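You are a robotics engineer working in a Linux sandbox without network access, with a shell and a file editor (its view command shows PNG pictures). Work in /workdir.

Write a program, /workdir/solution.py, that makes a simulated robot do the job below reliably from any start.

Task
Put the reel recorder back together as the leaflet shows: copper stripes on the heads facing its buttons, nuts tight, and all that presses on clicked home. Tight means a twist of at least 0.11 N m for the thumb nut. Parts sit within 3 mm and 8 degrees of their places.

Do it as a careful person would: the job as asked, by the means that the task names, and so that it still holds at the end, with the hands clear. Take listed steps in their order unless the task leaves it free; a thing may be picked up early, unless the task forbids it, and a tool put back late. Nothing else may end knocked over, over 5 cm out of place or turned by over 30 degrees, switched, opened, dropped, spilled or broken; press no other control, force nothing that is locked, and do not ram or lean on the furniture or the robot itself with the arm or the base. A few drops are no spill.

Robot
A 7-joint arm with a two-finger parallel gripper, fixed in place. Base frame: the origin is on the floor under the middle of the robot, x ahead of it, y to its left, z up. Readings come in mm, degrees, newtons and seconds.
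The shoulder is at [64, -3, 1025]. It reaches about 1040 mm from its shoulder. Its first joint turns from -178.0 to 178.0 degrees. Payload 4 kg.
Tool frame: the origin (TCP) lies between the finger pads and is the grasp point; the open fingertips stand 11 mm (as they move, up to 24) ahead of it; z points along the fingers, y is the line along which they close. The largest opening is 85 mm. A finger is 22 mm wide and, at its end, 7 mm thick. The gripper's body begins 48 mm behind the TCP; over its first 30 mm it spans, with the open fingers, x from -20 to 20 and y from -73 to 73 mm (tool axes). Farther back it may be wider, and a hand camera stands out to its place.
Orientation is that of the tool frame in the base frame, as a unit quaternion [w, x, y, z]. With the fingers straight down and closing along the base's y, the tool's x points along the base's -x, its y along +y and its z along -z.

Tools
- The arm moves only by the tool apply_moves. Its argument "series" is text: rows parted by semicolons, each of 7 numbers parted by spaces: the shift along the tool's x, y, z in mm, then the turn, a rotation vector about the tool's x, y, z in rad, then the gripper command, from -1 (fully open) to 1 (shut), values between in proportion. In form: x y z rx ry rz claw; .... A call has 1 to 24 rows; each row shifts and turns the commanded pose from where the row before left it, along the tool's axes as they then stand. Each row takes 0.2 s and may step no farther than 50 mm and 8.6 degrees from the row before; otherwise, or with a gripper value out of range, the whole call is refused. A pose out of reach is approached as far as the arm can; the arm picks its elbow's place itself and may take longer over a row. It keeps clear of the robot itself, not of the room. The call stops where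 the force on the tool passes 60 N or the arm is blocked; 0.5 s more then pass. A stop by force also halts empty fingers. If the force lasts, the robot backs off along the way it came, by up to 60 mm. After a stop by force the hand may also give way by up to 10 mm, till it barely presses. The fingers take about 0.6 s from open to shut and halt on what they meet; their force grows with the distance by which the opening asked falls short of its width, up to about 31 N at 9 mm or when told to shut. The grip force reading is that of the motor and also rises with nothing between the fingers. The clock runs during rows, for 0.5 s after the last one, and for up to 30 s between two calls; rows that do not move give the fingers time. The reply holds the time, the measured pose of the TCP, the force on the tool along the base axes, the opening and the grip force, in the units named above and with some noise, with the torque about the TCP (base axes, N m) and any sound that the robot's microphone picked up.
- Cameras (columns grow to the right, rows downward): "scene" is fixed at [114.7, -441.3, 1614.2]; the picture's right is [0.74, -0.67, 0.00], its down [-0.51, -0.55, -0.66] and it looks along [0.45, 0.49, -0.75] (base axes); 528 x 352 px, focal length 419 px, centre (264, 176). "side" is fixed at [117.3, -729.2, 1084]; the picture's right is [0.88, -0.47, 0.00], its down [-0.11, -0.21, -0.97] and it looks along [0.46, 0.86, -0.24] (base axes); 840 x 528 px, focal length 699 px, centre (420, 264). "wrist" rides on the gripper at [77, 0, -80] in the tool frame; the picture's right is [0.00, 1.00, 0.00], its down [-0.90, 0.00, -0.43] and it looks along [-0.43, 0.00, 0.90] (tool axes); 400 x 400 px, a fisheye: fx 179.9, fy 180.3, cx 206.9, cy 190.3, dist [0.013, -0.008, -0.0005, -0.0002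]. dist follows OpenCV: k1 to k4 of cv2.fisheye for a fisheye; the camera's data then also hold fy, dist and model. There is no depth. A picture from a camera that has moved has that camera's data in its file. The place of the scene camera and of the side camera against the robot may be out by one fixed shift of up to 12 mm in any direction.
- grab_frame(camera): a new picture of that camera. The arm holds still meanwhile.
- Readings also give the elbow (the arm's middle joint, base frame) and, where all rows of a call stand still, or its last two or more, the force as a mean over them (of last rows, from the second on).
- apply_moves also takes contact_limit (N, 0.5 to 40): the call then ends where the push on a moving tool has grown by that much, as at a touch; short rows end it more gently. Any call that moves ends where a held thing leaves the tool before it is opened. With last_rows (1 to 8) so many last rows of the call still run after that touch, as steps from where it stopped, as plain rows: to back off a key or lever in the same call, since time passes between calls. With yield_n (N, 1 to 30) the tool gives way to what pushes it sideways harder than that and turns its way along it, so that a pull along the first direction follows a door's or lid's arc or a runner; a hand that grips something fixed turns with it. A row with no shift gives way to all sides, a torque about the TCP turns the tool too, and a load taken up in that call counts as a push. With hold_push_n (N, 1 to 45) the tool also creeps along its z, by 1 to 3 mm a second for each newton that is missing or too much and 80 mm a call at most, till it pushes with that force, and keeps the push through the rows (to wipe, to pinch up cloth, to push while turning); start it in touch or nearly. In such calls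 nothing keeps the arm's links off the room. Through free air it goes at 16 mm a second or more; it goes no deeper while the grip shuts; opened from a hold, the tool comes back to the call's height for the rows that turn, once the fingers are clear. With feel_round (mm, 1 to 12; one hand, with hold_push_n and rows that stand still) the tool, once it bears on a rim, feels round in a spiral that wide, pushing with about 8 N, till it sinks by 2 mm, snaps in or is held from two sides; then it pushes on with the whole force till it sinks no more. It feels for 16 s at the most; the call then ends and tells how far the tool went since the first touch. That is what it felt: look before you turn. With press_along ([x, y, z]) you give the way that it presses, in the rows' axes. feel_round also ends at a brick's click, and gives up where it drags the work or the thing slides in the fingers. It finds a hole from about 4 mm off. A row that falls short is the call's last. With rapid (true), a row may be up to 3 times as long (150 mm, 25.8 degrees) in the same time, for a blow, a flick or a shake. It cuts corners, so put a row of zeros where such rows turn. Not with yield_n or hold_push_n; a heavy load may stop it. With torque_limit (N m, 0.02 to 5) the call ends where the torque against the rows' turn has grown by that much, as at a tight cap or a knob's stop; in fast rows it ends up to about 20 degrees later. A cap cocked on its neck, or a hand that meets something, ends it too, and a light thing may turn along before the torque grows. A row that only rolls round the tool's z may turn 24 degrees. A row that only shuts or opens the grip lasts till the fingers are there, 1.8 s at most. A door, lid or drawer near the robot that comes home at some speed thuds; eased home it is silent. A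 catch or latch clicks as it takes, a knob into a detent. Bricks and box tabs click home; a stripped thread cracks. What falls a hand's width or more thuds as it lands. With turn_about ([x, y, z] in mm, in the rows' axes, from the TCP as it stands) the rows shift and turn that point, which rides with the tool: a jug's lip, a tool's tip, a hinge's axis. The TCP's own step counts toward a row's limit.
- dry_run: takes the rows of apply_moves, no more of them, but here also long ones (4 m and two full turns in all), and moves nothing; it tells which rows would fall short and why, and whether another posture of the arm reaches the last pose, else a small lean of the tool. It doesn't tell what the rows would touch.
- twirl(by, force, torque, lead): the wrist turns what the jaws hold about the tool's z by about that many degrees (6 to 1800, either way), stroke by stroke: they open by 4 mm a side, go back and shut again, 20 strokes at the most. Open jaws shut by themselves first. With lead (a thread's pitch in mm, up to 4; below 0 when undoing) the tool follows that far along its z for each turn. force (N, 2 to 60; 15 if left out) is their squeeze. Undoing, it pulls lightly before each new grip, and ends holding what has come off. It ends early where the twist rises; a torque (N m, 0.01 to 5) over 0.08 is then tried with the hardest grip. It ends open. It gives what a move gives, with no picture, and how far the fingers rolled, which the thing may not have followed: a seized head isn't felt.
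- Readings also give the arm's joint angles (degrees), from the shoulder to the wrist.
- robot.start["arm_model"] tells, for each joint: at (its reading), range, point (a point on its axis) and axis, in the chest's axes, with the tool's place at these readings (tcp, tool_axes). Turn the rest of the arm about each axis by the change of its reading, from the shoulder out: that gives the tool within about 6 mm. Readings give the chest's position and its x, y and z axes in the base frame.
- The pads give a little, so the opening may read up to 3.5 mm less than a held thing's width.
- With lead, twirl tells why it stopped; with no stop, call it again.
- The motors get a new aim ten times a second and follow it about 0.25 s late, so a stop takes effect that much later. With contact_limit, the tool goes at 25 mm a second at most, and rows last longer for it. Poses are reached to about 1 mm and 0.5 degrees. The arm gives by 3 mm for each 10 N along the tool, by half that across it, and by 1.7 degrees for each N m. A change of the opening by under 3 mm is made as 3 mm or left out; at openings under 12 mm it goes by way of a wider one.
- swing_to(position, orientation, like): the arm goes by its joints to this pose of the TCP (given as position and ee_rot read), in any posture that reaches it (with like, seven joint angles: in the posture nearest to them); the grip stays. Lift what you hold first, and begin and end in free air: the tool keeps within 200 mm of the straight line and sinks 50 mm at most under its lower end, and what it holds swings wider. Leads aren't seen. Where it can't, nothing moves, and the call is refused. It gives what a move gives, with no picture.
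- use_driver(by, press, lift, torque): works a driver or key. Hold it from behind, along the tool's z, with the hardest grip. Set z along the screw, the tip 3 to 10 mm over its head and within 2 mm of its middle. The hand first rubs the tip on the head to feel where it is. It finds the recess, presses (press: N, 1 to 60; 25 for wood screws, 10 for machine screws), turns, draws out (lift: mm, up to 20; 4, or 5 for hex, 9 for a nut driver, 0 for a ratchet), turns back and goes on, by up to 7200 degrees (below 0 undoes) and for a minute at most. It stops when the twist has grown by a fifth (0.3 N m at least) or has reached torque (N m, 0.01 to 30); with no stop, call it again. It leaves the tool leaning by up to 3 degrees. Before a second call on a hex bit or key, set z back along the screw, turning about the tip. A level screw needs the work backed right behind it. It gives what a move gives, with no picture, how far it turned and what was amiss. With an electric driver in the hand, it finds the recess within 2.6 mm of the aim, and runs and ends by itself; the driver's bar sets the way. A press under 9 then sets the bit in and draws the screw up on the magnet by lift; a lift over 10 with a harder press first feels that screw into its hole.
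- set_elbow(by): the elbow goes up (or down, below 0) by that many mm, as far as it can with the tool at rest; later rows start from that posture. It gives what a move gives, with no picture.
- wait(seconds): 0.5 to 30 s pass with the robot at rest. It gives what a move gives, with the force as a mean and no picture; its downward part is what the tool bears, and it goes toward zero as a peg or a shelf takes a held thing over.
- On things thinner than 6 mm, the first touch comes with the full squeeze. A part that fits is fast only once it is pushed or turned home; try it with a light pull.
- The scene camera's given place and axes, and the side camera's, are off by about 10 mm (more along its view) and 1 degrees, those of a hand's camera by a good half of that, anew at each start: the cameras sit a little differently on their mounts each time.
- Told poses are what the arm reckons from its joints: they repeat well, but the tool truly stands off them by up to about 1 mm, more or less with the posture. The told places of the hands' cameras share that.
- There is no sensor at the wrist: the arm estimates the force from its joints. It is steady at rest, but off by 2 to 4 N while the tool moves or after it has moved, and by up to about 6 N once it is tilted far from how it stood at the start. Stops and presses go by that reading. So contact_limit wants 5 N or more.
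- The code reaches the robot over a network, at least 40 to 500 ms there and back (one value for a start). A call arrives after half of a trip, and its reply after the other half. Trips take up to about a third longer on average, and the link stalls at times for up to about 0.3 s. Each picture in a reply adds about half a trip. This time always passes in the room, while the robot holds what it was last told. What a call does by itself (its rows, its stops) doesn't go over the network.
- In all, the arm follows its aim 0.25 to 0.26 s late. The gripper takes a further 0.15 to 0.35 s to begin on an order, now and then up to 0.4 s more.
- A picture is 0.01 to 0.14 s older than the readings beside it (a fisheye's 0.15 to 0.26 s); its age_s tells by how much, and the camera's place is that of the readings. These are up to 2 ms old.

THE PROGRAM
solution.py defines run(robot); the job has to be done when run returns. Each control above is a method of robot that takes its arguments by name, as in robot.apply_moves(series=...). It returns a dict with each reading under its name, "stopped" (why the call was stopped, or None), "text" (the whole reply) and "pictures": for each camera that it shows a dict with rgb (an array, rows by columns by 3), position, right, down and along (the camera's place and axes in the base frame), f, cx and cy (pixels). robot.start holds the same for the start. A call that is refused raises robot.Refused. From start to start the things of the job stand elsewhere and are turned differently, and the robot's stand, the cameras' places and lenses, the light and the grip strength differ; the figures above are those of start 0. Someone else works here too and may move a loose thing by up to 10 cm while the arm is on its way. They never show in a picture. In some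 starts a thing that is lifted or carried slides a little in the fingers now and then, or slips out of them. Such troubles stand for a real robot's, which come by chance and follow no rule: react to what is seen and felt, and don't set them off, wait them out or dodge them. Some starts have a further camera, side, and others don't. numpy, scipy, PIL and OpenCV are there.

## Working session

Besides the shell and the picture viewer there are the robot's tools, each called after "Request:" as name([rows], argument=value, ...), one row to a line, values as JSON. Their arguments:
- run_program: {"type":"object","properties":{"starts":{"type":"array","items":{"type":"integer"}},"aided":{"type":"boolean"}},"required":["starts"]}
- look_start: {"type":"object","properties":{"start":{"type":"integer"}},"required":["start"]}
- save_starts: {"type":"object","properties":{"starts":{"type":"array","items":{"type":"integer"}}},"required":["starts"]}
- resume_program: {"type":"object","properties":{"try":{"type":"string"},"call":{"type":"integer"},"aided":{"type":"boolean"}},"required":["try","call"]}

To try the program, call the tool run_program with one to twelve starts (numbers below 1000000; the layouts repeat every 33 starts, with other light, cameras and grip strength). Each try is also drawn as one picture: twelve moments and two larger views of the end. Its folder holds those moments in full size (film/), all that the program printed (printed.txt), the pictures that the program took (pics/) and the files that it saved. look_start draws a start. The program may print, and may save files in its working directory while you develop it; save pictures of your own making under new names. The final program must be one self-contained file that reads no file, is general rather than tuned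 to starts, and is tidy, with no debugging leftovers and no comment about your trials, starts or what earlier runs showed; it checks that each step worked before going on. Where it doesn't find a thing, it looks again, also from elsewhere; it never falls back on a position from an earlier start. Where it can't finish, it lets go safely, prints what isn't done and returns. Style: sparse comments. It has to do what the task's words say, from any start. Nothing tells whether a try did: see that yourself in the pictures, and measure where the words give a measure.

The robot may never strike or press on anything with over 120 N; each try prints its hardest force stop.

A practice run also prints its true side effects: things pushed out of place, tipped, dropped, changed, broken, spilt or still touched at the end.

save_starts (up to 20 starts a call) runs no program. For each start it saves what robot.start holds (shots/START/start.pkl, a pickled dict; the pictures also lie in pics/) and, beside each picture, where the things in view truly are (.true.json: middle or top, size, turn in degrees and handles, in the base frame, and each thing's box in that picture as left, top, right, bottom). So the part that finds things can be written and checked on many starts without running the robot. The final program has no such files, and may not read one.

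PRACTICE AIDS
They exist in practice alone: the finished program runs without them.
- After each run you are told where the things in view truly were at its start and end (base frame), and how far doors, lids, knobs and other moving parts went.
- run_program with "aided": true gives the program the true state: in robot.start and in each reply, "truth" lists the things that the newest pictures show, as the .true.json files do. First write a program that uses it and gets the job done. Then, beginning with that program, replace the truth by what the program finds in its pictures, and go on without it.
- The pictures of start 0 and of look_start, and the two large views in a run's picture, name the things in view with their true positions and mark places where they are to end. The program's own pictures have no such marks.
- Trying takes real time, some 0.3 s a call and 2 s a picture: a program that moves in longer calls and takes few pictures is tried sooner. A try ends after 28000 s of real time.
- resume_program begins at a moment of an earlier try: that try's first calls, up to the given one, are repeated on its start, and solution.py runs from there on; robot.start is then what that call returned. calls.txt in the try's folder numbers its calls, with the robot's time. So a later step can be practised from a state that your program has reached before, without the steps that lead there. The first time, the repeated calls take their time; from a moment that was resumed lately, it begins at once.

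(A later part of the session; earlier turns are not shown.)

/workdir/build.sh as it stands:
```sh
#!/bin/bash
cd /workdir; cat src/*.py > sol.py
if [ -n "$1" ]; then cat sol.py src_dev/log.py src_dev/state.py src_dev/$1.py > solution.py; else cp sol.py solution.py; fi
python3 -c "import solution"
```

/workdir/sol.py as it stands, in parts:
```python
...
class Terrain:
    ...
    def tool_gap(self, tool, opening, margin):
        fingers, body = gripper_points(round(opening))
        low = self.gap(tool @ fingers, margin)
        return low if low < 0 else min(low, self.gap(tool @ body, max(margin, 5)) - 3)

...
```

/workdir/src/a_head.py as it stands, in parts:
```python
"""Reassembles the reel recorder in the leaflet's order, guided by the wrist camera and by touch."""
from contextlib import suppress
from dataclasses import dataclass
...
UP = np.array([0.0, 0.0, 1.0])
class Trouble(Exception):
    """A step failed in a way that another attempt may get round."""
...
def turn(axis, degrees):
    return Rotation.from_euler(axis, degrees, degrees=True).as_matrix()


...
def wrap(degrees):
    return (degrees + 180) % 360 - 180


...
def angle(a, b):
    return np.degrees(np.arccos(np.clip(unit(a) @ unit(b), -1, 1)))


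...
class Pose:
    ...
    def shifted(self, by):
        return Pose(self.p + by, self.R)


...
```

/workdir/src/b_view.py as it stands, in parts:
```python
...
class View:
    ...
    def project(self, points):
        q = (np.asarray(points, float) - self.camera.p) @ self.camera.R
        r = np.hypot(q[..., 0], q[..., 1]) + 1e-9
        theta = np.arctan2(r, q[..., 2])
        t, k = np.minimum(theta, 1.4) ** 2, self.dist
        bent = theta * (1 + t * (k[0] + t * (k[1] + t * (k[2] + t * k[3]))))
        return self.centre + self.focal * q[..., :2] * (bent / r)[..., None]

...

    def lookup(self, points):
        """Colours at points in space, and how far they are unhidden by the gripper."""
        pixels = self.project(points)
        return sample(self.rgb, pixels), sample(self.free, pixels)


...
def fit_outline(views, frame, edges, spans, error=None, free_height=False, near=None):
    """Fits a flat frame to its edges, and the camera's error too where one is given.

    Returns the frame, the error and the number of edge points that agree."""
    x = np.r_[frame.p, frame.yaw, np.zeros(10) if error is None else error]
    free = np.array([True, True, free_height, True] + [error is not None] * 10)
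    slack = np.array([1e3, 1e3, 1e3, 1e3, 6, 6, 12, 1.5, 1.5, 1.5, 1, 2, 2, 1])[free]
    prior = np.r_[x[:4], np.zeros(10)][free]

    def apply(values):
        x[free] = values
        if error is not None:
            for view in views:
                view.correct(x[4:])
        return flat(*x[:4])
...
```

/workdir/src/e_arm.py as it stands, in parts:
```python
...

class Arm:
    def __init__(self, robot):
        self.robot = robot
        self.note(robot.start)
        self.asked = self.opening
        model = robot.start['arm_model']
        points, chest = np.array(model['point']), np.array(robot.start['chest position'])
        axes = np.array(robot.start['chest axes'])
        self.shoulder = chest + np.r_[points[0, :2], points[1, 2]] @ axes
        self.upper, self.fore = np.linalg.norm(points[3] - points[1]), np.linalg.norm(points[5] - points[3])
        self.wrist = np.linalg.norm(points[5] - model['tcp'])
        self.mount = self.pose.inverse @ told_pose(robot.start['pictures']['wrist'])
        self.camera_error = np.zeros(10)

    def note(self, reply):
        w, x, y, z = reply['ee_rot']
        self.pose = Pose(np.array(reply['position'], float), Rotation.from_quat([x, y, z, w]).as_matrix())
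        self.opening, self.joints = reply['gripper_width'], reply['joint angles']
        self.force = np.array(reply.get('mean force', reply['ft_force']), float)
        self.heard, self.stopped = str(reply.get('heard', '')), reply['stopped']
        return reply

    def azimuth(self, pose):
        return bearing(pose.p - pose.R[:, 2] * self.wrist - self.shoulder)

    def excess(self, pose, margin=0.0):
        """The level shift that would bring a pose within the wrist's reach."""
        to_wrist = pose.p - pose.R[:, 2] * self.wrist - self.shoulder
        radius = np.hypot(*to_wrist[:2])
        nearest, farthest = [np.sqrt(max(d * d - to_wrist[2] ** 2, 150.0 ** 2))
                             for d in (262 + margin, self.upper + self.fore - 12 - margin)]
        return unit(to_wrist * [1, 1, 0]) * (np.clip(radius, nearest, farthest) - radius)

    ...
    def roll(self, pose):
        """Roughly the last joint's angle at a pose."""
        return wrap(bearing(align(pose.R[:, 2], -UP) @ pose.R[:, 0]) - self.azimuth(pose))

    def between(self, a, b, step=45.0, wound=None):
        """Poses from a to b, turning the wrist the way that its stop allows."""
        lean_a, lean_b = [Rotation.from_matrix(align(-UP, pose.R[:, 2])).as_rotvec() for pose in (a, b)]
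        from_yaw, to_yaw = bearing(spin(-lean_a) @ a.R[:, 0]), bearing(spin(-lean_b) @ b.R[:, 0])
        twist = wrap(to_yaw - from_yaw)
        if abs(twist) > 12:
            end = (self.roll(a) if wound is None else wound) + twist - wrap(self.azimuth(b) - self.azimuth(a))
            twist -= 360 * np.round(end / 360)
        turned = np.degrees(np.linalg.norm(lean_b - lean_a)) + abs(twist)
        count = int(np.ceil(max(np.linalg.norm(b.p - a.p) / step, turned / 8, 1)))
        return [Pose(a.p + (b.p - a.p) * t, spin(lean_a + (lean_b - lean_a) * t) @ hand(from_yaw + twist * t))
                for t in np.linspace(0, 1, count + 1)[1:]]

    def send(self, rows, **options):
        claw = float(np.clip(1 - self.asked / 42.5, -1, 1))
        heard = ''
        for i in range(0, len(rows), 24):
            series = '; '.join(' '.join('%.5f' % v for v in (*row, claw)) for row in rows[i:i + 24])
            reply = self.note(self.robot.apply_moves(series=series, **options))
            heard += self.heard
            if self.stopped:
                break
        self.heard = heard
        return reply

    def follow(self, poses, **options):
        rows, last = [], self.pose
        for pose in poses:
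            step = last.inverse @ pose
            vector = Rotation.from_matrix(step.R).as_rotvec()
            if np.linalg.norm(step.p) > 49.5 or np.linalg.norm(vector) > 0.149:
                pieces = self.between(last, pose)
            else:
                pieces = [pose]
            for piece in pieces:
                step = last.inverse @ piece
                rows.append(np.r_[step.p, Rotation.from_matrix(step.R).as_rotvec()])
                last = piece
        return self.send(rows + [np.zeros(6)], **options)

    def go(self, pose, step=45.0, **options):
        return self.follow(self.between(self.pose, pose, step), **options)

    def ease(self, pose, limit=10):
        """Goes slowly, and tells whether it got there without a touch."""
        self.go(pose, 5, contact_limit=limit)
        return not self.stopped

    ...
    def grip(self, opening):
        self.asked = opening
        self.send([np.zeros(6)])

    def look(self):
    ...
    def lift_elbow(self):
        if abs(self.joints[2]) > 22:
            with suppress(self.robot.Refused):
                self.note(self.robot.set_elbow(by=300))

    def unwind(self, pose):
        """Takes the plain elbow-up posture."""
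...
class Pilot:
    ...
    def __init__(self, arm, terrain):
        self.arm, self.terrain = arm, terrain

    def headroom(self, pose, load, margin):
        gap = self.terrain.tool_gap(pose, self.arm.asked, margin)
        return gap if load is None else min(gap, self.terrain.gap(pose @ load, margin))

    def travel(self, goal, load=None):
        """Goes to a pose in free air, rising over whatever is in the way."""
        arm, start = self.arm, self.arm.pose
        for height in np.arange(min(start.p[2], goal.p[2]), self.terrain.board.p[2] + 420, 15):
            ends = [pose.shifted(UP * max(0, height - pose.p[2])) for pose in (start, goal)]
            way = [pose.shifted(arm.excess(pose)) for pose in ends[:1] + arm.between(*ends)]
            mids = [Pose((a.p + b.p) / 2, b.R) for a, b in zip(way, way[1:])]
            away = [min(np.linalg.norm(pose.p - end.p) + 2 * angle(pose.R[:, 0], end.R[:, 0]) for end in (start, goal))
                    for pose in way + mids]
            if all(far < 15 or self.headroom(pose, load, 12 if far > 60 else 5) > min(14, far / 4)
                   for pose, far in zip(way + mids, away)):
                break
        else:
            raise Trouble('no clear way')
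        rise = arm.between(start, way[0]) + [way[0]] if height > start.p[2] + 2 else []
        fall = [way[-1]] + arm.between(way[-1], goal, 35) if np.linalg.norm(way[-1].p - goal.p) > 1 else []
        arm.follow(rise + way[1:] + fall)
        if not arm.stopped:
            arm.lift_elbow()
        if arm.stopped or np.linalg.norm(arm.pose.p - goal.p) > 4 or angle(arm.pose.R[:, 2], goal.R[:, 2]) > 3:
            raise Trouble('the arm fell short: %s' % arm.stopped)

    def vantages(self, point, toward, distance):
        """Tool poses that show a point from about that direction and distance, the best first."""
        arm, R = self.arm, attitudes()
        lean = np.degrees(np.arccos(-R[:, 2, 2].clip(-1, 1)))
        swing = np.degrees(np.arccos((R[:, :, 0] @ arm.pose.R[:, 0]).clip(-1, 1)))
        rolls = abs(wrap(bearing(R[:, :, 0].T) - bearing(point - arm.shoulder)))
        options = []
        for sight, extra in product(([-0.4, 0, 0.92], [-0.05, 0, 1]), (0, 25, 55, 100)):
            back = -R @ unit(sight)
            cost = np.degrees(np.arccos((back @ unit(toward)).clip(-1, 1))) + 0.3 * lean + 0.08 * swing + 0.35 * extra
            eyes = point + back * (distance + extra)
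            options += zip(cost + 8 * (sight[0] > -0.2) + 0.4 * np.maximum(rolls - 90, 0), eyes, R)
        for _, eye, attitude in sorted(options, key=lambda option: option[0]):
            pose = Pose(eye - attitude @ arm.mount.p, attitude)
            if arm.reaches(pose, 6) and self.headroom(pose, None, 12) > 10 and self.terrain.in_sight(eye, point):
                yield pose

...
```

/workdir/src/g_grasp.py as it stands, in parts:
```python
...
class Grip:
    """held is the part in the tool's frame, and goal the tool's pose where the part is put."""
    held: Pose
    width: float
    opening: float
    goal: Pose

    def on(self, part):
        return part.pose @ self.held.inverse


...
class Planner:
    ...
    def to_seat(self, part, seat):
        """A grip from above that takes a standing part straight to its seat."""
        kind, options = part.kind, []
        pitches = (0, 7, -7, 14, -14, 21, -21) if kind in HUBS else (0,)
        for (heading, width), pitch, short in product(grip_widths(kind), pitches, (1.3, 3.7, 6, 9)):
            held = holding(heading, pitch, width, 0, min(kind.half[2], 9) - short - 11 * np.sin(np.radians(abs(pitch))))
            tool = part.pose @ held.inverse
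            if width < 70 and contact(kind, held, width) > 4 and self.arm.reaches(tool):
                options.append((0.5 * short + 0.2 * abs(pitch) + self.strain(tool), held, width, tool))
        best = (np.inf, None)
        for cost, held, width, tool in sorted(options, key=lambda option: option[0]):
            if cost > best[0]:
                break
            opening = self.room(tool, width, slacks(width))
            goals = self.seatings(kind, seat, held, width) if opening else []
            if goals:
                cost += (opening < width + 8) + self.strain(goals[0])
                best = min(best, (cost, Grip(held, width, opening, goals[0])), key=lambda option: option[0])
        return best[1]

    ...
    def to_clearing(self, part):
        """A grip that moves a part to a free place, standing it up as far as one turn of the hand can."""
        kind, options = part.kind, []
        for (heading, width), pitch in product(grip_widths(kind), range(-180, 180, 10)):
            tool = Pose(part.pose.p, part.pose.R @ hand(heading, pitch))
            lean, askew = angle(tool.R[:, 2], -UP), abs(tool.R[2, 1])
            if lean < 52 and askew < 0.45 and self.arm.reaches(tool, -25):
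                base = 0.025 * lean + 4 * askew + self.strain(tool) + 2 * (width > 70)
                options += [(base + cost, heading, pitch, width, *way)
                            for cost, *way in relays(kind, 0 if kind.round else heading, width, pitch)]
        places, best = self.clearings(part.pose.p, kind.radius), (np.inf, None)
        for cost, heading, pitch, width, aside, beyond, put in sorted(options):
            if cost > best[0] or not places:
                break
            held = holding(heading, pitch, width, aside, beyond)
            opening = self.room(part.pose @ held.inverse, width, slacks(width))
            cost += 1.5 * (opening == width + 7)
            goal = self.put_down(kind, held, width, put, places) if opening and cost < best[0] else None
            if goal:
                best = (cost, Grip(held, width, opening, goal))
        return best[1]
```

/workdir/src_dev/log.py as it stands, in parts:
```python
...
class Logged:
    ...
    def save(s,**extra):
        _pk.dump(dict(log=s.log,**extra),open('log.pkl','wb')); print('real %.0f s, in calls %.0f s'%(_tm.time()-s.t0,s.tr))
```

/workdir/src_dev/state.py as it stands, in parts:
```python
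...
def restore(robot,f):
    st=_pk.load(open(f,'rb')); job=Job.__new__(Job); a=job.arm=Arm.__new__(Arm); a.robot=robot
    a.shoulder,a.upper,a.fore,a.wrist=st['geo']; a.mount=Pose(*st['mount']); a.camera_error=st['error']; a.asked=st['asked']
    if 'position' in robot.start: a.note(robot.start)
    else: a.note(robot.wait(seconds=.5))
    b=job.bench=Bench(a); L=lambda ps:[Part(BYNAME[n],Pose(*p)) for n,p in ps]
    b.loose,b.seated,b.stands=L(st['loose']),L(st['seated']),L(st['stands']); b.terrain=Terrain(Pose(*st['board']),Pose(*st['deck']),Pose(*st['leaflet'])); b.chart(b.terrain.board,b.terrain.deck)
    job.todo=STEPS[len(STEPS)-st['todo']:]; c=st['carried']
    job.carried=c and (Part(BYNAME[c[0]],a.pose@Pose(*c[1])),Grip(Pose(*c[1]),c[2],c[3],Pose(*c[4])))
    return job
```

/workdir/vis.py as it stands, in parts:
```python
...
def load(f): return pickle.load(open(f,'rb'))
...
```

```bash
cd /workdir && tail -45 runs/013_start14/calls_full.txt | cut -c1-330; python3 - <<'E'
import pickle
L=pickle.load(open('runs/013_start14/log.pkl','rb'))['log']
for i,(n,k,r) in enumerate(L):
    if n=='twirl': print(i,k,r['text'][:900]); print()
E
```

```text
202 apply_moves {'series': 10} t 415.3 p [437.3, 455.4, 817.0] F [-0.3, 0.2, -1.4] w 36.0 j [44, 51, -12, 70, 11, 59, -12]   
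203 grab_frame {'camera': 'wrist'}
204 apply_moves {'series': 2} t 417.0 p [437.5, 454.8, 804.1] F [-1.3, 0.0, -1.2] w 36.0 j [44, 52, -12, 71, 11, 57, -12]   
205 apply_moves {'series': 7, 'contact_limit': 10} t 419.1 p [436.9, 454.8, 774.8] F [-1.3, 0.1, -0.8] w 36.0 j [44, 54, -11, 72, 11, 53, -12]   
206 apply_moves {'series': 1} t 420.5 p [436.9, 454.9, 775.1] F [-1.3, 0.1, -0.6] w 21.8 j [44, 54, -11, 72, 11, 53, -12]   
207 apply_moves {'series': 4, 'contact_limit': 15} t 422.8 p [436.6, 454.6, 788.7] F [-0.3, 0.8, -2.2] w 21.8 j [44, 53, -11, 72, 11, 55, -12]   
208 apply_moves {'series': 9} t 425.4 p [530.6, 293.2, 882.3] F [-0.4, -1.2, -1.8] w 21.8 j [27, 41, -9, 77, 7, 61, -7]   
209 grab_frame {'camera': 'wrist'}
210 apply_moves {'series': 2} t 426.9 p [531.1, 292.5, 878.2] F [0.2, -1.2, -1.2] w 21.8 j [26, 41, -9, 77, 7, 60, -7]   
211 apply_moves {'series': 4, 'contact_limit': 7} t 428.4 p [531.5, 292.6, 872.6] F [0.5, -1.4, 0.2] w 21.8 j [26, 42, -9, 77, 7, 60, -7]  stopped in row 4: the force on the tool changed by as much as was asked; the commanded pose now lies on the ro 
212 twirl {'by': 1800, 'force': 15, 'torque': 0.14, 'lead': 1.25} t 490.2 p [531.0, 293.0, 870.6] F [0.3, -0.4, -1.0] w 32.3 j [53, 46, 40, 79, -30, 65, -170]   {'fingers rolled': 910.0, 'strokes': 6}
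213 twirl {'by': 1800, 'force': 15, 'torque': 0.14, 'lead': 1.25} t 561.3 p [530.8, 292.6, 869.1] F [-0.3, -0.7, -0.9] w 32.3 j [53, 46, 40, 78, -30, 65, -170]   {'fingers rolled': 900.0, 'strokes': 6}
214 apply_moves {'series': 1} t 562.7 p [530.8, 292.6, 869.2] F [-0.4, -0.7, -0.9] w 29.2 j [53, 46, 40, 78, -30, 65, -170]   
215 apply_moves {'series': 4, 'contact_limit': 10} t 564.2 p [530.5, 292.9, 880.8] F [-0.3, -0.1, -2.2] w 29.2 j [53, 45, 41, 78, -30, 67, -170]   
216 apply_moves {'series': 2} t 565.4 p [530.3, 293.8, 906.1] F [-1.5, 0.3, -1.2] w 29.2 j [54, 44, 41, 76, -29, 70, -171]   
217 apply_moves {'series': 23} t 567.8 p [481.6, 224.5, 892.1] F [-0.9, 0.1, -0.8] w 29.2 j [67, 87, 122, 95, -80, 117, -175]   {'out of reach, approached as far as the arm can': 'row 7 (row 7: joint 6, 7 at its end (1 is at the shoulder); short by 7.0 mm and 5.0 degrees)'}
218 set_elbow {'by': 300} t 568.8 p [481.8, 224.0, 892.2] F [-0.8, 0.0, -0.7] w 29.2 j [67, 86, 121, 95, -80, 117, -175]   {'out of reach, approached as far as the arm can': 'row 1'}
219 apply_moves {'series': 17} t 569.8 p [480.2, 221.5, 891.3] F [-0.8, -0.6, -0.6] w 29.2 j [67, 86, 121, 96, -80, 117, -175]   {'out of reach, approached as far as the arm can': 'row 1 (row 1: joint 6, 7 at its end (1 is at the shoulder); short by 10.0 mm and 6.0 degrees)'}
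220 set_elbow {'by': 300} t 570.8 p [480.2, 221.6, 891.4] F [-0.8, -0.6, -0.5] w 29.2 j [67, 86, 121, 95, -80, 117, -175]   {'out of reach, approached as far as the arm can': 'row 1'}
221 apply_moves {'series': 17} t 571.8 p [478.6, 219.1, 891.0] F [-0.6, -0.4, -1.6] w 29.2 j [67, 86, 121, 96, -80, 117, -175]   {'out of reach, approached as far as the arm can': 'row 1 (row 1: joint 6, 7 at its end (1 is at the shoulder); short by 11.0 mm and 7.0 degrees)'}
222 set_elbow {'by': 300} t 572.9 p [478.7, 219.2, 891.0] F [-0.6, -0.5, -1.6] w 29.2 j [67, 86, 121, 96, -80, 117, -175]   {'out of reach, approached as far as the arm can': 'row 1'}
223 apply_moves {'series': 16} t 573.8 p [477.0, 217.0, 891.0] F [-0.2, -0.1, -1.2] w 29.2 j [67, 86, 121, 97, -80, 117, -175]   {'out of reach, approached as far as the arm can': 'row 1 (row 1: joint 6, 7 at its end (1 is at the shoulder); short by 11.0 mm and 7.0 degrees)'}
224 set_elbow {'by': 300} t 574.9 p [477.0, 217.0, 891.1] F [-0.2, -0.1, -1.2] w 29.2 j [67, 86, 121, 97, -80, 117, -175]   {'out of reach, approached as far as the arm can': 'row 1'}
225 apply_moves {'series': 24} t 575.9 p [476.1, 215.5, 891.0] F [0.6, 0.0, -1.4] w 29.2 j [67, 86, 121, 97, -79, 117, -175]   {'out of reach, approached as far as the arm can': 'row 1 (row 1: joint 6, 7 at its end (1 is at the shoulder); short by 5.0 mm and 7.0 degrees)'}
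226 apply_moves {'series': 4} t 577.3 p [476.6, 217.5, 868.1] F [-1.4, -0.4, -0.2] w 29.2 j [67, 90, 121, 99, -82, 117, -175]   {'out of reach, approached as far as the arm can': 'row 3 (row 3: joint 6, 7 at its end (1 is at the shoulder); short by 23.0 mm and 0.0 degrees)'}
227 set_elbow {'by': 300} t 578.3 p [476.6, 217.5, 868.5] F [-1.4, -0.4, -0.2] w 29.2 j [67, 90, 121, 99, -82, 117, -175]   {'out of reach, approached as far as the arm can': 'row 1'}
228 apply_moves {'series': 24} t 579.8 p [476.6, 216.4, 882.0] F [0.3, -0.3, -1.2] w 29.2 j [67, 88, 122, 98, -81, 117, -175]   {'out of reach, approached as far as the arm can': 'row 3 (row 3: joint 6, 7 at its end (1 is at the shoulder); short by 4.0 mm and 7.0 degrees)'}
229 apply_moves {'series': 9} t 580.7 p [475.8, 215.1, 881.9] F [0.4, 1.3, -0.4] w 29.2 j [67, 88, 122, 98, -81, 117, -175]   {'out of reach, approached as far as the arm can': 'row 1 (row 1: joint 6, 7 at its end (1 is at the shoulder); short by 6.0 mm and 7.0 degrees)'}
230 set_elbow {'by': 300} t 581.8 p [475.8, 215.2, 882.0] F [0.4, 1.2, -0.3] w 29.2 j [67, 88, 122, 98, -81, 117, -175]   {'out of reach, approached as far as the arm can': 'row 1'}
231 apply_moves {'series': 24} t 582.8 p [475.9, 214.3, 881.8] F [1.2, 0.3, -1.1] w 29.2 j [67, 88, 122, 99, -81, 117, -175]   {'out of reach, approached as far as the arm can': 'row 1 (row 1: joint 6, 7 at its end (1 is at the shoulder); short by 4.0 mm and 7.0 degrees)'}
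232 apply_moves {'series': 6} t 583.7 p [475.0, 213.9, 881.8] F [0.7, 0.0, -0.7] w 29.2 j [67, 88, 122, 99, -81, 117, -175]   {'out of reach, approached as far as the arm can': 'row 1 (row 1: joint 6, 7 at its end (1 is at the shoulder); short by 6.0 mm and 7.0 degrees)'}
233 set_elbow {'by': 300} t 584.8 p [475.0, 213.9, 881.8] F [0.8, 0.0, -0.6] w 29.2 j [67, 88, 122, 99, -81, 117, -175]   {'out of reach, approached as far as the arm can': 'row 1'}
234 apply_moves {'series': 24} t 585.7 p [474.3, 211.7, 881.7] F [0.6, 0.5, -0.6] w 29.2 j [67, 88, 122, 99, -81, 117, -175]   {'out of reach, approached as far as the arm can': 'row 1 (row 1: joint 6, 7 at its end (1 is at the shoulder); short by 5.0 mm and 6.0 degrees)'}
235 apply_moves {'series': 3} t 586.7 p [475.9, 212.6, 872.6] F [-0.1, -0.1, -1.2] w 29.2 j [67, 88, 121, 100, -82, 116, -175]   {'out of reach, approached as far as the arm can': 'row 1 (row 1: joint 6, 7 at its end (1 is at the shoulder); short by 21.0 mm and 0.0 degrees)'}
236 set_elbow {'by': 300} t 587.8 p [475.9, 212.9, 872.8] F [-0.1, 0.0, -1.2] w 29.2 j [67, 88, 121, 100, -82, 116, -175]   {'out of reach, approached as far as the arm can': 'row 1'}
237 apply_moves {'series': 16} t 589.3 p [473.9, 208.5, 876.3] F [0.1, 1.1, -1.2] w 29.2 j [67, 88, 121, 100, -81, 116, -175]   {'out of reach, approached as far as the arm can': 'row 3 (row 3: joint 6, 7 at its end (1 is at the shoulder); short by 15.0 mm and 6.0 degrees)'}
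238 set_elbow {'by': 300} t 590.4 p [473.8, 208.6, 876.3] F [0.1, 1.2, -1.3] w 29.2 j [67, 88, 121, 100, -81, 116, -175]   {'out of reach, approached as far as the arm can': 'row 1'}
239 apply_moves {'series': 16} t 591.3 p [472.2, 206.0, 876.7] F [1.4, 0.9, -2.0] w 29.2 j [67, 88, 122, 101, -81, 117, -175]   {'out of reach, approached as far as the arm can': 'row 1 (row 1: joint 6, 7 at its end (1 is at the shoulder); short by 14.0 mm and 7.0 degrees)'}
240 set_elbow {'by': 300} t 592.5 p [472.3, 206.0, 876.5] F [1.3, 0.9, -2.1] w 29.2 j [67, 88, 122, 101, -81, 117, -175]   {'out of reach, approached as far as the arm can': 'row 1'}
241 apply_moves {'series': 18} t 593.5 p [470.7, 203.3, 875.5] F [0.7, 1.0, -0.9] w 29.2 j [66, 88, 121, 102, -81, 117, -175]   {'out of reach, approached as far as the arm can': 'row 1 (row 1: joint 6, 7 at its end (1 is at the shoulder); short by 11.0 mm and 7.0 degrees)'}
242 set_elbow {'by': 300} t 594.5 p [470.8, 203.3, 875.9] F [0.8, 1.1, -1.0] w 29.2 j [66, 88, 121, 102, -81, 117, -175]   {'out of reach, approached as far as the arm can': 'row 1'}
243 apply_moves {'series': 17} t 595.5 p [466.2, 196.6, 876.3] F [0.3, 0.3, -1.9] w 29.2 j [66, 88, 121, 104, -81, 117, -175]   {'out of reach, approached as far as the arm can': 'row 1 (row 1: joint 6, 7 at its end (1 is at the shoulder); short by 5.0 mm and 3.0 degrees)'}
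244 set_elbow {'by': 300} t 596.5 p [466.5, 196.1, 875.9] F [0.6, -0.1, -2.1] w 29.2 j [66, 88, 121, 104, -81, 117, -175]   {'out of reach, approached as far as the arm can': 'row 1'}
245 apply_moves {'series': 21} t 598.2 p [465.7, 195.1, 875.8] F [1.1, -0.5, -2.2] w 36.4 j [66, 88, 121, 104, -80, 117, -175]   {'out of reach, approached as far as the arm can': 'row 1 (row 1: joint 6, 7 at its end (1 is at the shoulder); short by 6.0 mm and 7.0 degrees)'}
246 set_elbow {'by': 300} t 599.2 p [465.7, 195.1, 875.7] F [1.1, -0.5, -2.2] w 36.4 j [66, 88, 121, 104, -80, 117, -175]   {'out of reach, approached as far as the arm can': 'row 1'}
212 {'by': 1800, 'force': 15, 'torque': 0.14, 'lead': 1.25} t: 490.2
position: [531.0, 293.0, 870.6]
ee_rot: [0.005, -0.168, 0.986, -0.005]
ft_force: [0.3, -0.4, -1.0]
mean force: [0.27, -0.41, -1.03]
torque: [-0.09, -0.03, 0.07]
gripper_width: 32.3
grasp_force: 0.0
joint angles: [53.7, 46.3, 40.5, 79.3, -30.4, 65.1, -170.1]
elbow: [247.0, 244.0, 1312.0]
chest position: [-0.0, -0.1, 1024.7]
chest axes: [[1.0, 0.0, 0.0], [0.0, 1.0, 0.0], [0.0, 0.0, 1.0]]
fingers rolled: 910.0
strokes: 6

213 {'by': 1800, 'force': 15, 'torque': 0.14, 'lead': 1.25} t: 561.3
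position: [530.8, 292.6, 869.1]
ee_rot: [0.001, -0.164, 0.986, -0.005]
ft_force: [-0.3, -0.7, -0.9]
mean force: [-0.37, -0.8, -0.84]
torque: [0.05, -0.2, 0.08]
gripper_width: 32.3
grasp_force: 0.0
joint angles: [53.7, 46.7, 40.8, 78.9, -30.7, 65.8, -170.4]
elbow: [249.0, 245.0, 1310.2]
chest position: [-0.0, -0.1, 1024.7]
chest axes: [[1.0, 0.0, 0.0], [0.0, 1.0, 0.0], [0.0, 0.0, 1.0]]
fingers rolled: 900.0
strokes: 6
```

View /workdir/runs/013_start14/film.png

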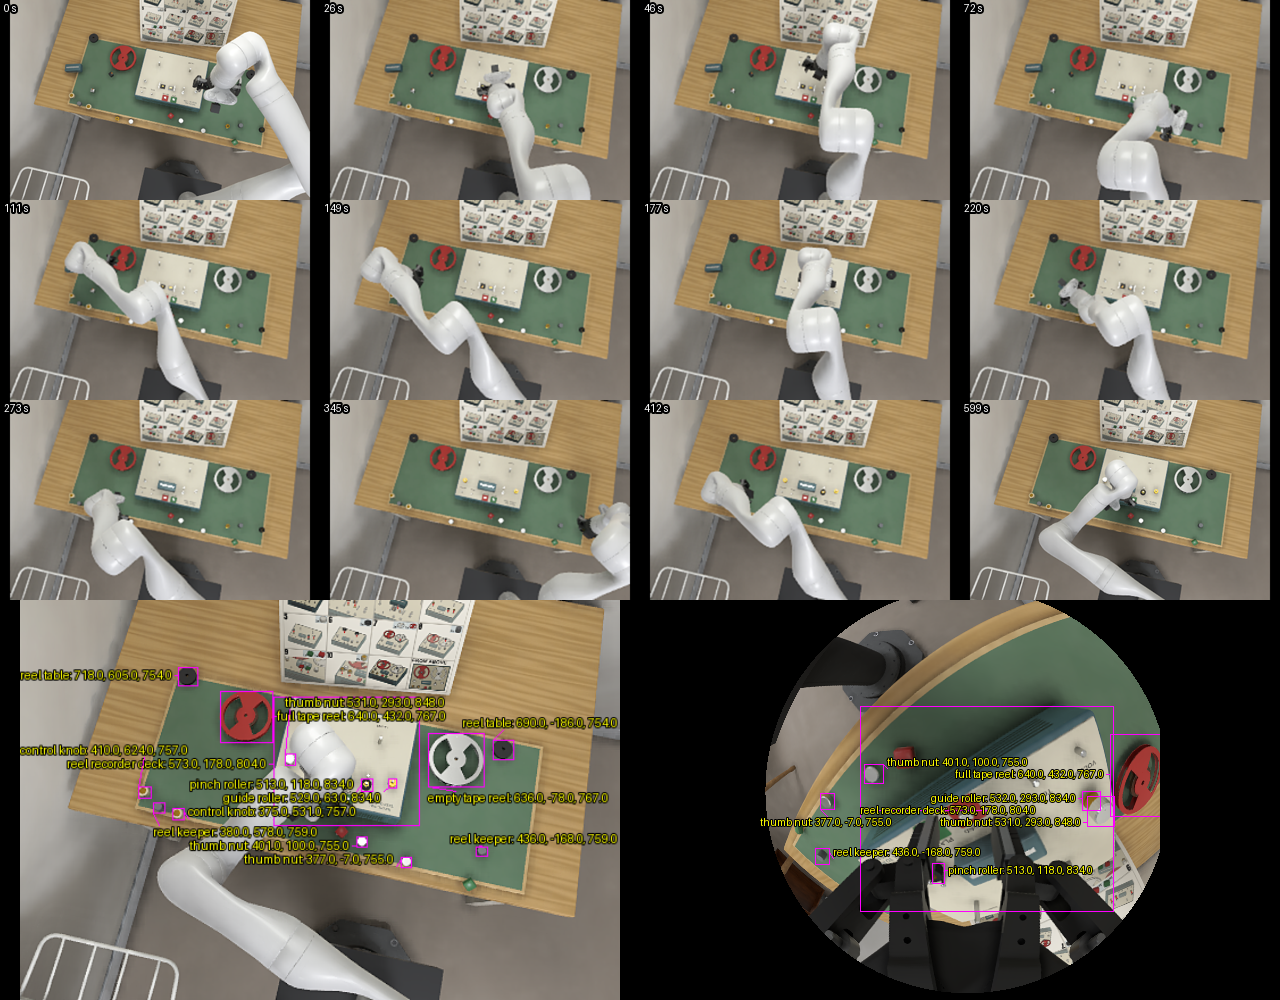

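```bash
cd /workdir
python3 - <<'E'
import re
def sub(f,a,b,n=1):
    s=open(f).read(); assert a in s,(f,a); open(f,'w').write(s.replace(a,b,n))
f='src/e_arm.py'
sub(f,"""        self.robot = robot
        self.note(robot.start)""","""        self.robot, self.clicked = robot, False
        self.note(robot.start)""")
sub(f,"""        self.force = np.array(reply.get('mean force', reply['ft_force']), float)
        self.heard, self.stopped = str(reply.get('heard', '')), reply['stopped']
        return reply
""","""        self.force, self.stopped = np.array(reply.get('mean force', reply['ft_force']), float), reply['stopped']
        for sound in re.findall('snap|pop', str(reply.get('heard', ''))):
            self.clicked = sound == 'snap'
        return reply
""")
sub(f,"def between(self, a, b, step=45.0, wound=None):","def between(self, a, b, step=45.0):")
sub(f,"""            end = (self.roll(a) if wound is None else wound) + twist - wrap(self.azimuth(b) - self.azimuth(a))
            twist -= 360 * np.round(end / 360)
""","""            wound = self.joints[6] + wrap(self.roll(a) - self.joints[6])
            twist -= 360 * np.round((wound + twist - wrap(self.azimuth(b) - self.azimuth(a))) / 360)
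""")
sub(f,"""        heard = ''
        for i in range(0, len(rows), 24):""","""        for i in range(0, len(rows), 24):""")
sub(f,"""            reply = self.note(self.robot.apply_moves(series=series, **options))
            heard += self.heard
            if self.stopped:
                break
        self.heard = heard
        return reply
""","""            self.note(self.robot.apply_moves(series=series, **options))
            if self.stopped:
                break
""")
sub(f,"        return self.send(rows + [np.zeros(6)], **options)","        self.send(rows + [STILL], **options)")
sub(f,"        return self.follow(self.between(self.pose, pose, step), **options)","        self.follow(self.between(self.pose, pose, step), **options)")
sub(f,"""        self.send([np.zeros(6)])
""","""        self.send([STILL])

    def push_down(self, force, rows, **options):
        self.send(rows, hold_push_n=force, press_along=(-self.pose.R[2]).tolist(), **options)

    def at(self, pose):
        return np.linalg.norm(self.pose.p - pose.p) < 4 and (self.pose.R * pose.R).sum() > 2.997
""")
sub(f,"class Arm:\n","STILL = np.zeros(6)\n\n\nclass Arm:\n")
s=open(f).read()
i=s.index("    def headroom("); j=s.index("    def vantages(")
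s=s[:i]+'''    def headroom(self, pose, load, margin):
        gap = self.terrain.tool_gap(pose, self.arm.asked, margin)
        return gap if load is None else min(gap, self.terrain.gap(pose @ load, margin))

    def route(self, goal, load):
        """Poses that lead to the goal, rising over whatever is in the way."""
        arm, start = self.arm, self.arm.pose
        for height in np.arange(min(start.p[2], goal.p[2]), self.terrain.board.p[2] + 420, 15):
            ends = [pose.shifted(UP * max(0, height - pose.p[2])) for pose in (start, goal)]
            way = [pose.shifted(arm.excess(pose)) for pose in ends[:1] + arm.between(*ends, 45 if load is None else 30)]
            mids = [Pose((a.p + b.p) / 2, b.R) for a, b in zip(way, way[1:])]
            away = [min(np.linalg.norm(pose.p - end.p) + 2 * angle(pose.R[:, 0], end.R[:, 0]) for end in (start, goal))
                    for pose in way + mids]
            if all(far < 15 or self.headroom(pose, load, 12 if far > 60 else 5) > min(14, far / 4)
                   for pose, far in zip(way + mids, away)):
                rise = arm.between(start, way[0], 30) + [way[0]] if height > start.p[2] + 2 else []
                fall = [way[-1]] + arm.between(way[-1], goal, 30) if np.linalg.norm(way[-1].p - goal.p) > 1 else []
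                return rise + way[1:] + fall
        raise Trouble('there is no clear way')

    def travel(self, goal, load=None):
        """Goes to a pose in free air; where a joint runs out, it takes a fresh posture high up."""
        arm = self.arm
        for _ in range(2):
            arm.follow(self.route(goal, load))
            if arm.stopped:
                raise Trouble(arm.stopped)
            arm.lift_elbow()
            if arm.at(goal):
                return
            arm.rise(self.terrain.board.p[2] + 330)
            high = Pose(np.r_[goal.p[:2], self.terrain.board.p[2] + 330], goal.R)
            if self.headroom(arm.pose, load, 12) > 80:
                arm.unwind(high.shifted(arm.excess(high, 10)))
        raise Trouble('the arm fell short')

'''+s[j:]
open(f,'w').write(s)
sub('src/a_head.py','from contextlib import suppress','import re\nfrom contextlib import suppress')

f='src/b_view.py'
sub(f,"""    def lookup(self, points):""","""    def hide(self, clouds):
        for cloud in clouds:
            hull = cv2.convexHull(np.round(self.project(cloud)).astype(np.int32))
            cv2.fillConvexPoly(self.free, hull, 0)
            cv2.polylines(self.free, [hull], True, 0, 3)

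    def lookup(self, points):""")
sub(f,"""    slack = np.array([1e3, 1e3, 1e3, 1e3, 6, 6, 12, 1.5, 1.5, 1.5, 1, 2, 2, 1])[free]""",
"""    loose = [1e3] * 4 if near is None else [1, 1, 1, 0.1]
    slack = np.array(loose + [6, 6, 12, 1.5, 1.5, 1.5, 1, 2, 2, 1])[free]""")
sub(f,"""    Returns the frame, the error and the number""","""    With near, the frame is only nudged to suit the edges round that place in it.
    Returns the frame, the error and the number""")

f='src/g_grasp.py'
sub(f,'''    """held is the part in the tool's frame, and goal the tool's pose where the part is put."""
    held: Pose
    width: float
    opening: float
    goal: Pose
''','''    """held is the part in the tool's frame; goal and pitch are the tool's where the part is put."""
    held: Pose
    width: float
    opening: float
    goal: Pose
    pitch: float
''')
sub(f,"""        self.arm, self.terrain = arm, terrain

    def strain""","""        self.arm, self.terrain = arm, terrain
        self.failed = []

    def covered(self, part):
        points = part.pose @ (part.kind.cloud * 0.85)
        return self.terrain.gap(points * [1, 1, 0] + UP * part.cloud[:, 2].max(), 0) < 0

    def strain""")
sub(f,"""        gap = self.terrain.tool_gap
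        if gap(tool""","""        gap = self.terrain.tool_gap
        if any(np.linalg.norm(tool.p - bad.p) < 4 and (tool.R * bad.R).sum() > 2.85 for bad in self.failed):
            return None
        if gap(tool""")
sub(f,"self.strain(tool), held, width, tool))","self.strain(tool), held, width, tool, pitch))")
sub(f,"for cost, held, width, tool in sorted","for cost, held, width, tool, pitch in sorted")
sub(f,"Grip(held, width, opening, goals[0]))","Grip(held, width, opening, goals[0], pitch))")
sub(f,"Grip(held, width, opening, goal))","Grip(held, width, opening, goal, put))")
E
sed -i 's/Pose(\*c\[4\])))/Pose(*c[4]),0))/; s/a.robot=robot$/a.robot=robot; a.clicked=False/' src_dev/state.py
cat > src_dev/x2.py <<'E'

def run(robot):
    robot=Logged(robot); job=restore(robot,'/workdir/runs/013_start14/state_209_thumb_nut.pkl'); arm=job.arm; b=job.bench
    part,grip=job.carried; goal=grip.goal
    def show(tag,r=None):
        r=robot.log[-1][2]
        nut=[t for t in r.get('truth',[]) if 'nut' in str(t.get('name'))]
        print(tag,'t',r['t'],'h %.1f'%(arm.pose.p[2]-goal.p[2]),(arm.pose.p-goal.p)[:2].round(1),arm.force.round(1),r['torque'],[int(j) for j in arm.joints],r.get('heard',''),(arm.stopped or '')[:200],{k:v for k,v in r.items() if k not in ['stopped','text','t','position','ee_rot','ft_force','torque','gripper_width','grasp_force','joint angles','elbow','chest position','chest axes','truth','pictures','mean force','stops so far','heard']})
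    try:
        goal=Pose(goal.p,turn('z',110)@goal.R)
        arm.go(goal.shifted(UP*18)); show('hover')
        arm.ease(goal,6); show('ease')
        arm.push_down(8,[STILL]*3,feel_round=3); show('feel')
        arm.push_down(6,[[0,0,0,0,0,np.radians(15)]]*12); show('turn')
        arm.go(arm.pose.shifted(UP*8),2,contact_limit=8); show('pull')
        for i in range(5):
            r=arm.note(robot.twirl(by=1800,force=15,torque=.16,lead=1.0)); show('twirl')
            if r['fingers rolled']<700: break
        r=arm.note(robot.twirl(by=90,force=15,torque=.16,lead=1.0)); show('again')
        arm.grip(0); show('grip')
        for i in range(3):
            arm.send([[0,0,0,0,0,np.radians(1)]]+[STILL]*3); show('twist')
        arm.send([[0,0,0,0,0,np.radians(-3)]]); arm.grip(32); arm.go(arm.pose.shifted(UP*40)); show('up')
    finally:
        robot.save()
E
cat > src/i_job.py <<'E'

# ---------------------------------------------------------------- the job

class Job:
    pass
E
git -C /workdir status >/dev/null 2>&1 || (cd /workdir && git init -q 2>/dev/null); ./build.sh x2 && echo ok
```

```text
ok
```

Request:
resume_program(try="013_start14", call=209, aided=true)

```text
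start 14: the program ran to its end; ended at 646 s after 16 calls; force stops 0; side effects: none; picture: runs/014_start14/film.png
truly, at the start (base frame, mm): reel recorder deck middle [573.0, 177.0, 804.0], turned -90.0 degrees; reel table middle [718.0, 605.0, 754.0], turned -22.0 degrees; full tape reel middle [640.0, 432.0, 767.0], turned -90.0 degrees; guide roller middle [350.0, 390.0, 746.0], turned 54.0 degrees; reel table middle [690.0, -186.0, 754.0], turned -77.0 degrees; empty tape reel middle [636.0, -78.0, 767.0], turned -90.0 degrees; guide roller middle [421.0, -112.0, 755.0], turned 118.0 degrees; pinch roller middle [437.0, -267.0, 755.0], turned 159.0 degrees; reel keeper middle [380.0, 578.0, 759.0], turned 133.0 degrees; control knob middle [375.0, 531.0, 757.0], turned -174.0 degrees; reel keeper middle [436.0, -169.0, 759.0], turned 24.0 degrees; control knob middle [410.0, 624.0, 757.0], turned 155.0 degrees; thumb nut middle [350.0, 324.0, 746.0], turned 37.0 degrees; thumb nut middle [377.0, -7.0, 755.0], turned 109.0 degrees; thumb nut middle [401.0, 100.0, 755.0], turned 63.0 degrees; erase head middle [549.0, 470.0, 759.0], turned 52.0 degrees
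truly, at the end (base frame, mm): reel recorder deck middle [573.0, 178.0, 804.0], turned -90.0 degrees; reel table middle [718.0, 605.0, 754.0], turned -22.0 degrees; full tape reel middle [640.0, 432.0, 767.0], turned -90.0 degrees; guide roller middle [532.0, 293.0, 834.0], turned 97.0 degrees; reel table middle [690.0, -186.0, 754.0], turned -77.0 degrees; empty tape reel middle [636.0, -78.0, 767.0], turned -90.0 degrees; guide roller middle [529.0, 63.0, 834.0], turned 148.0 degrees; pinch roller middle [513.0, 118.0, 834.0], turned -154.0 degrees; reel keeper middle [380.0, 578.0, 759.0], turned 133.0 degrees; control knob middle [375.0, 531.0, 757.0], turned -174.0 degrees; reel keeper middle [436.0, -168.0, 759.0], turned 24.0 degrees; control knob middle [410.0, 624.0, 757.0], turned 155.0 degrees; thumb nut middle [531.0, 293.0, 847.0], turned -155.0 degrees; thumb nut middle [377.0, -7.0, 755.0], turned 109.0 degrees; thumb nut middle [401.0, 100.0, 755.0], turned 63.0 degrees; erase head middle [524.0, 211.0, 834.0], turned -90.0 degrees
0, -100.0], 'stopped in row 4': "the force on the tool changed by as much as was asked; the commanded pose now lies on the row's line, as far along as the tool got"}
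feel t 449.2 h 5.3 [-0.2  0.3] [-0.9 -1.6  6.8] [-0.14, -0.09, -0.01] [13, 46, -34, 77, 28, 63, 84]   {"joints allow a turn about the tool's z of": [320.0, -110.0], 'the tool went since the first touch': [-0.3, 0.2, -1.6]}
turn t 454.7 h 4.3 [ 0.5 -0.3] [ 1.6 -1.9  4.7] [-0.12, 0.11, -0.07] [38, 41, 11, 79, -8, 59, -68]   {"joints allow a turn about the tool's z of": [140.0, -290.0]}
pull t 456.6 h 4.4 [ 0.5 -0.3] [ 0.6  0.4 -1.2] [-0.07, 0.01, -0.09] [38, 41, 11, 78, -8, 59, -68]  stopped in row 5: the force on the tool changed by as much as was asked; the commanded pose now lies on the row's line, as far along as the tool got {"joints allow a turn about the tool's z of": [140.0, -290.0], 'stopped in row 5': "the force on the tool changed by as much as was asked; the commanded pose now lies on the row's line, as far along as the tool got"}
twirl t 516.8 h 2.5 [0.3 0.3] [-0.4 -1.1 -1.1] [0.2, -0.1, 0.04] [54, 47, 41, 78, -31, 66, -172]   {'fingers rolled': 840.0, 'strokes': 6}
twirl t 588.2 h -0.0 [0.4 0. ] [-0.2 -0.4 -1.7] [-0.01, -0.2, 0.03] [53, 47, 41, 78, -31, 66, -172]   {'fingers rolled': 900.0, 'strokes': 6}
twirl t 625.1 h -0.5 [0.4 0.1] [ 0.4 -0.4 -2. ] [0.07, 0.03, 0.08] [30, 42, -1, 77, 1, 60, -25]  the twist at the wrist rose to the torque asked for {'fingers rolled': 226.0, 'strokes': 4}
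again t 636.6 h -0.3 [0.5 0. ] [-0.6 -0.3 -0.1] [0.08, -0.1, 0.05] [31, 42, 0, 77, 0, 60, -29]  the twist at the wrist rose to the torque asked for {'fingers rolled': 2.0, 'strokes': 2}
grip t 638.0 h -0.3 [0.5 0. ] [-0.6 -0.4  0. ] [0.08, -0.09, 0.03] [31, 42, 0, 77, 0, 60, -29]   {"joints allow a turn about the tool's z of": [180.0, -240.0]}
twist t 639.5 h -0.3 [0.5 0. ] [-0.2 -0.2 -0.1] [0.07, -0.02, 0.24] [31, 42, 0, 77, 0, 60, -30]   {"joints allow a turn about the tool's z of": [180.0, -240.0]}
twist t 641.0 h -0.3 [0.5 0. ] [ 0.1  0.1 -0.1] [0.0, 0.02, 0.24] [31, 42, 0, 77, 0, 60, -30]   {"joints allow a turn about the tool's z of": [180.0, -240.0]}
twist t 642.6 h -0.3 [0.5 0. ] [-0.3  0.   0.5] [0.05, -0.07, 0.25] [31, 42, 0, 77, 0, 60, -31]   {"joints allow a turn about the tool's z of": [180.0, -240.0]}
up t 646.1 h 40.1 [0.1 0.1] [-0.6 -0.6  0.4] [0.06, -0.1, 0.01] [31, 40, 0, 74, 0, 65, -29]   {"joints allow a turn about the tool's z of": [180.0, -240.0]}
real 559 s, in calls 558 s
```

```bash
cd /workdir; head -3 runs/014_start14/printed.txt | cut -c1-400; python3 - <<'E'
import pickle
L=pickle.load(open('runs/014_start14/log.pkl','rb'))['log']
for i,(n,k,r) in enumerate(L):
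    t=[x for x in r.get('truth',[]) if 'nut' in str(x) or 'deck' in str(x)]
    if i in(0,len(L)-1): print(t)
print(L[3][2]['text'])
print(L[8][2]['text'])
E
ls runs/014_start14; tail -5 runs/014_start14/calls.txt | cut -c1-200
```

```text
hover t 430.3 h 17.8 [ 0.  -0.2] [-1.1 -0.1 -0.6] [-0.08, -0.22, 0.08] [12, 46, -36, 75, 27, 66, 87]   {"joints allow a turn about the tool's z of": [320.0, -100.0]}
ease t 431.9 h 6.8 [0.3 0. ] [-0.3  0.  -0.4] [0.02, -0.19, 0.07] [13, 47, -36, 76, 28, 65, 87]  stopped in row 4: the force on the tool changed by as much as was asked; the commanded pose now lies on the row's line, as far along as the tool got {"joints allow a turn about the tool's z of": [320.0, -100.0], 'stopped in row 4': "the force on the tool changed by as much as was asked; the commanded p
feel t 449.2 h 5.3 [-0.2  0.3] [-0.9 -1.6  6.8] [-0.14, -0.09, -0.01] [13, 46, -34, 77, 28, 63, 84]   {"joints allow a turn about the tool's z of": [320.0, -110.0], 'the tool went since the first touch': [-0.3, 0.2, -1.6]}
[{'name': 'reel recorder deck', 'centre': [573.0, 178.0, 804.0], 'size': [300.0, 235.0, 111.0], 'yaw': -90.0, 'tilt': 0, 'foot_top_z': [749.0, 860.0]}, {'name': 'thumb nut', 'centre': [530.0, 293.0, 862.0], 'size': [22.0, 22.0, 12.0], 'yaw': 86.0, 'tilt': 1, 'foot_top_z': [856.0, 868.0]}, {'name': 'thumb nut', 'centre': [377.0, -7.0, 755.0], 'size': [22.0, 22.0, 12.0], 'yaw': 109.0, 'tilt': 0, 'foot_top_z': [749.0, 761.0]}, {'name': 'thumb nut', 'centre': [401.0, 100.0, 755.0], 'size': [22.0, 22.0, 12.0], 'yaw': 63.0, 'tilt': 0, 'foot_top_z': [749.0, 761.0]}]
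[{'name': 'reel recorder deck', 'centre': [573.0, 178.0, 804.0], 'size': [300.0, 235.0, 111.0], 'yaw': -90.0, 'tilt': 0, 'foot_top_z': [749.0, 860.0]}, {'name': 'thumb nut', 'centre': [531.0, 293.0, 847.0], 'size': [22.0, 22.0, 12.0], 'yaw': -155.0, 'tilt': 0, 'foot_top_z': [841.0, 853.0]}, {'name': 'thumb nut', 'centre': [377.0, -7.0, 755.0], 'size': [22.0, 22.0, 12.0], 'yaw': 109.0, 'tilt': 0, 'foot_top_z': [749.0, 761.0]}, {'name': 'thumb nut', 'centre': [401.0, 100.0, 755.0], 'size': [22.0, 22.0, 12.0], 'yaw': 63.0, 'tilt': 0, 'foot_top_z': [749.0, 761.0]}]
t: 449.2
position: [530.8, 293.1, 871.2]
ee_rot: [0.008, 0.368, 0.93, 0.001]
ft_force: [2.0, -0.3, 5.6]
mean force: [-0.92, -1.6, 6.75]
torque: [-0.14, -0.09, -0.01]
gripper_width: 21.8
grasp_force: 40.7
joint angles: [13.9, 46.8, -34.6, 77.6, 28.3, 63.7, 84.4]
elbow: [357.0, 67.1, 1316.0]
joints allow a turn about the tool's z of: [320.0, -110.0]
the tool went since the first touch: [-0.3, 0.2, -1.6]
chest position: [-0.1, -0.2, 1024.7]
chest axes: [[1.0, 0.0, 0.0001], [0.0, 1.0, 0.0001], [-0.0001, -0.0001, 1.0]]
t: 625.1
position: [531.4, 292.9, 865.4]
ee_rot: [0.005, 0.998, 0.07, -0.002]
ft_force: [0.4, -0.4, -1.9]
mean force: [0.37, -0.37, -2.02]
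torque: [0.07, 0.03, 0.08]
gripper_width: 32.3
grasp_force: 0.1
joint angles: [30.9, 42.9, -1.9, 77.4, 1.9, 60.2, -25.2]
elbow: [308.0, 142.0, 1333.1]
chest position: [-0.0, -0.1, 1024.7]
chest axes: [[1.0, 0.0, 0.0], [0.0, 1.0, 0.0], [0.0, 0.0, 1.0]]
fingers rolled: 226.0
strokes: 4
stopped: the twist at the wrist rose to the torque asked for
calls.txt
calls_full.txt
film
film.png
log.pkl
pics
printed.txt
solution.py
221 641.0 s apply_moves
222 642.6 s apply_moves
223 643.6 s apply_moves
224 645.0 s apply_moves
225 646.1 s apply_moves
```

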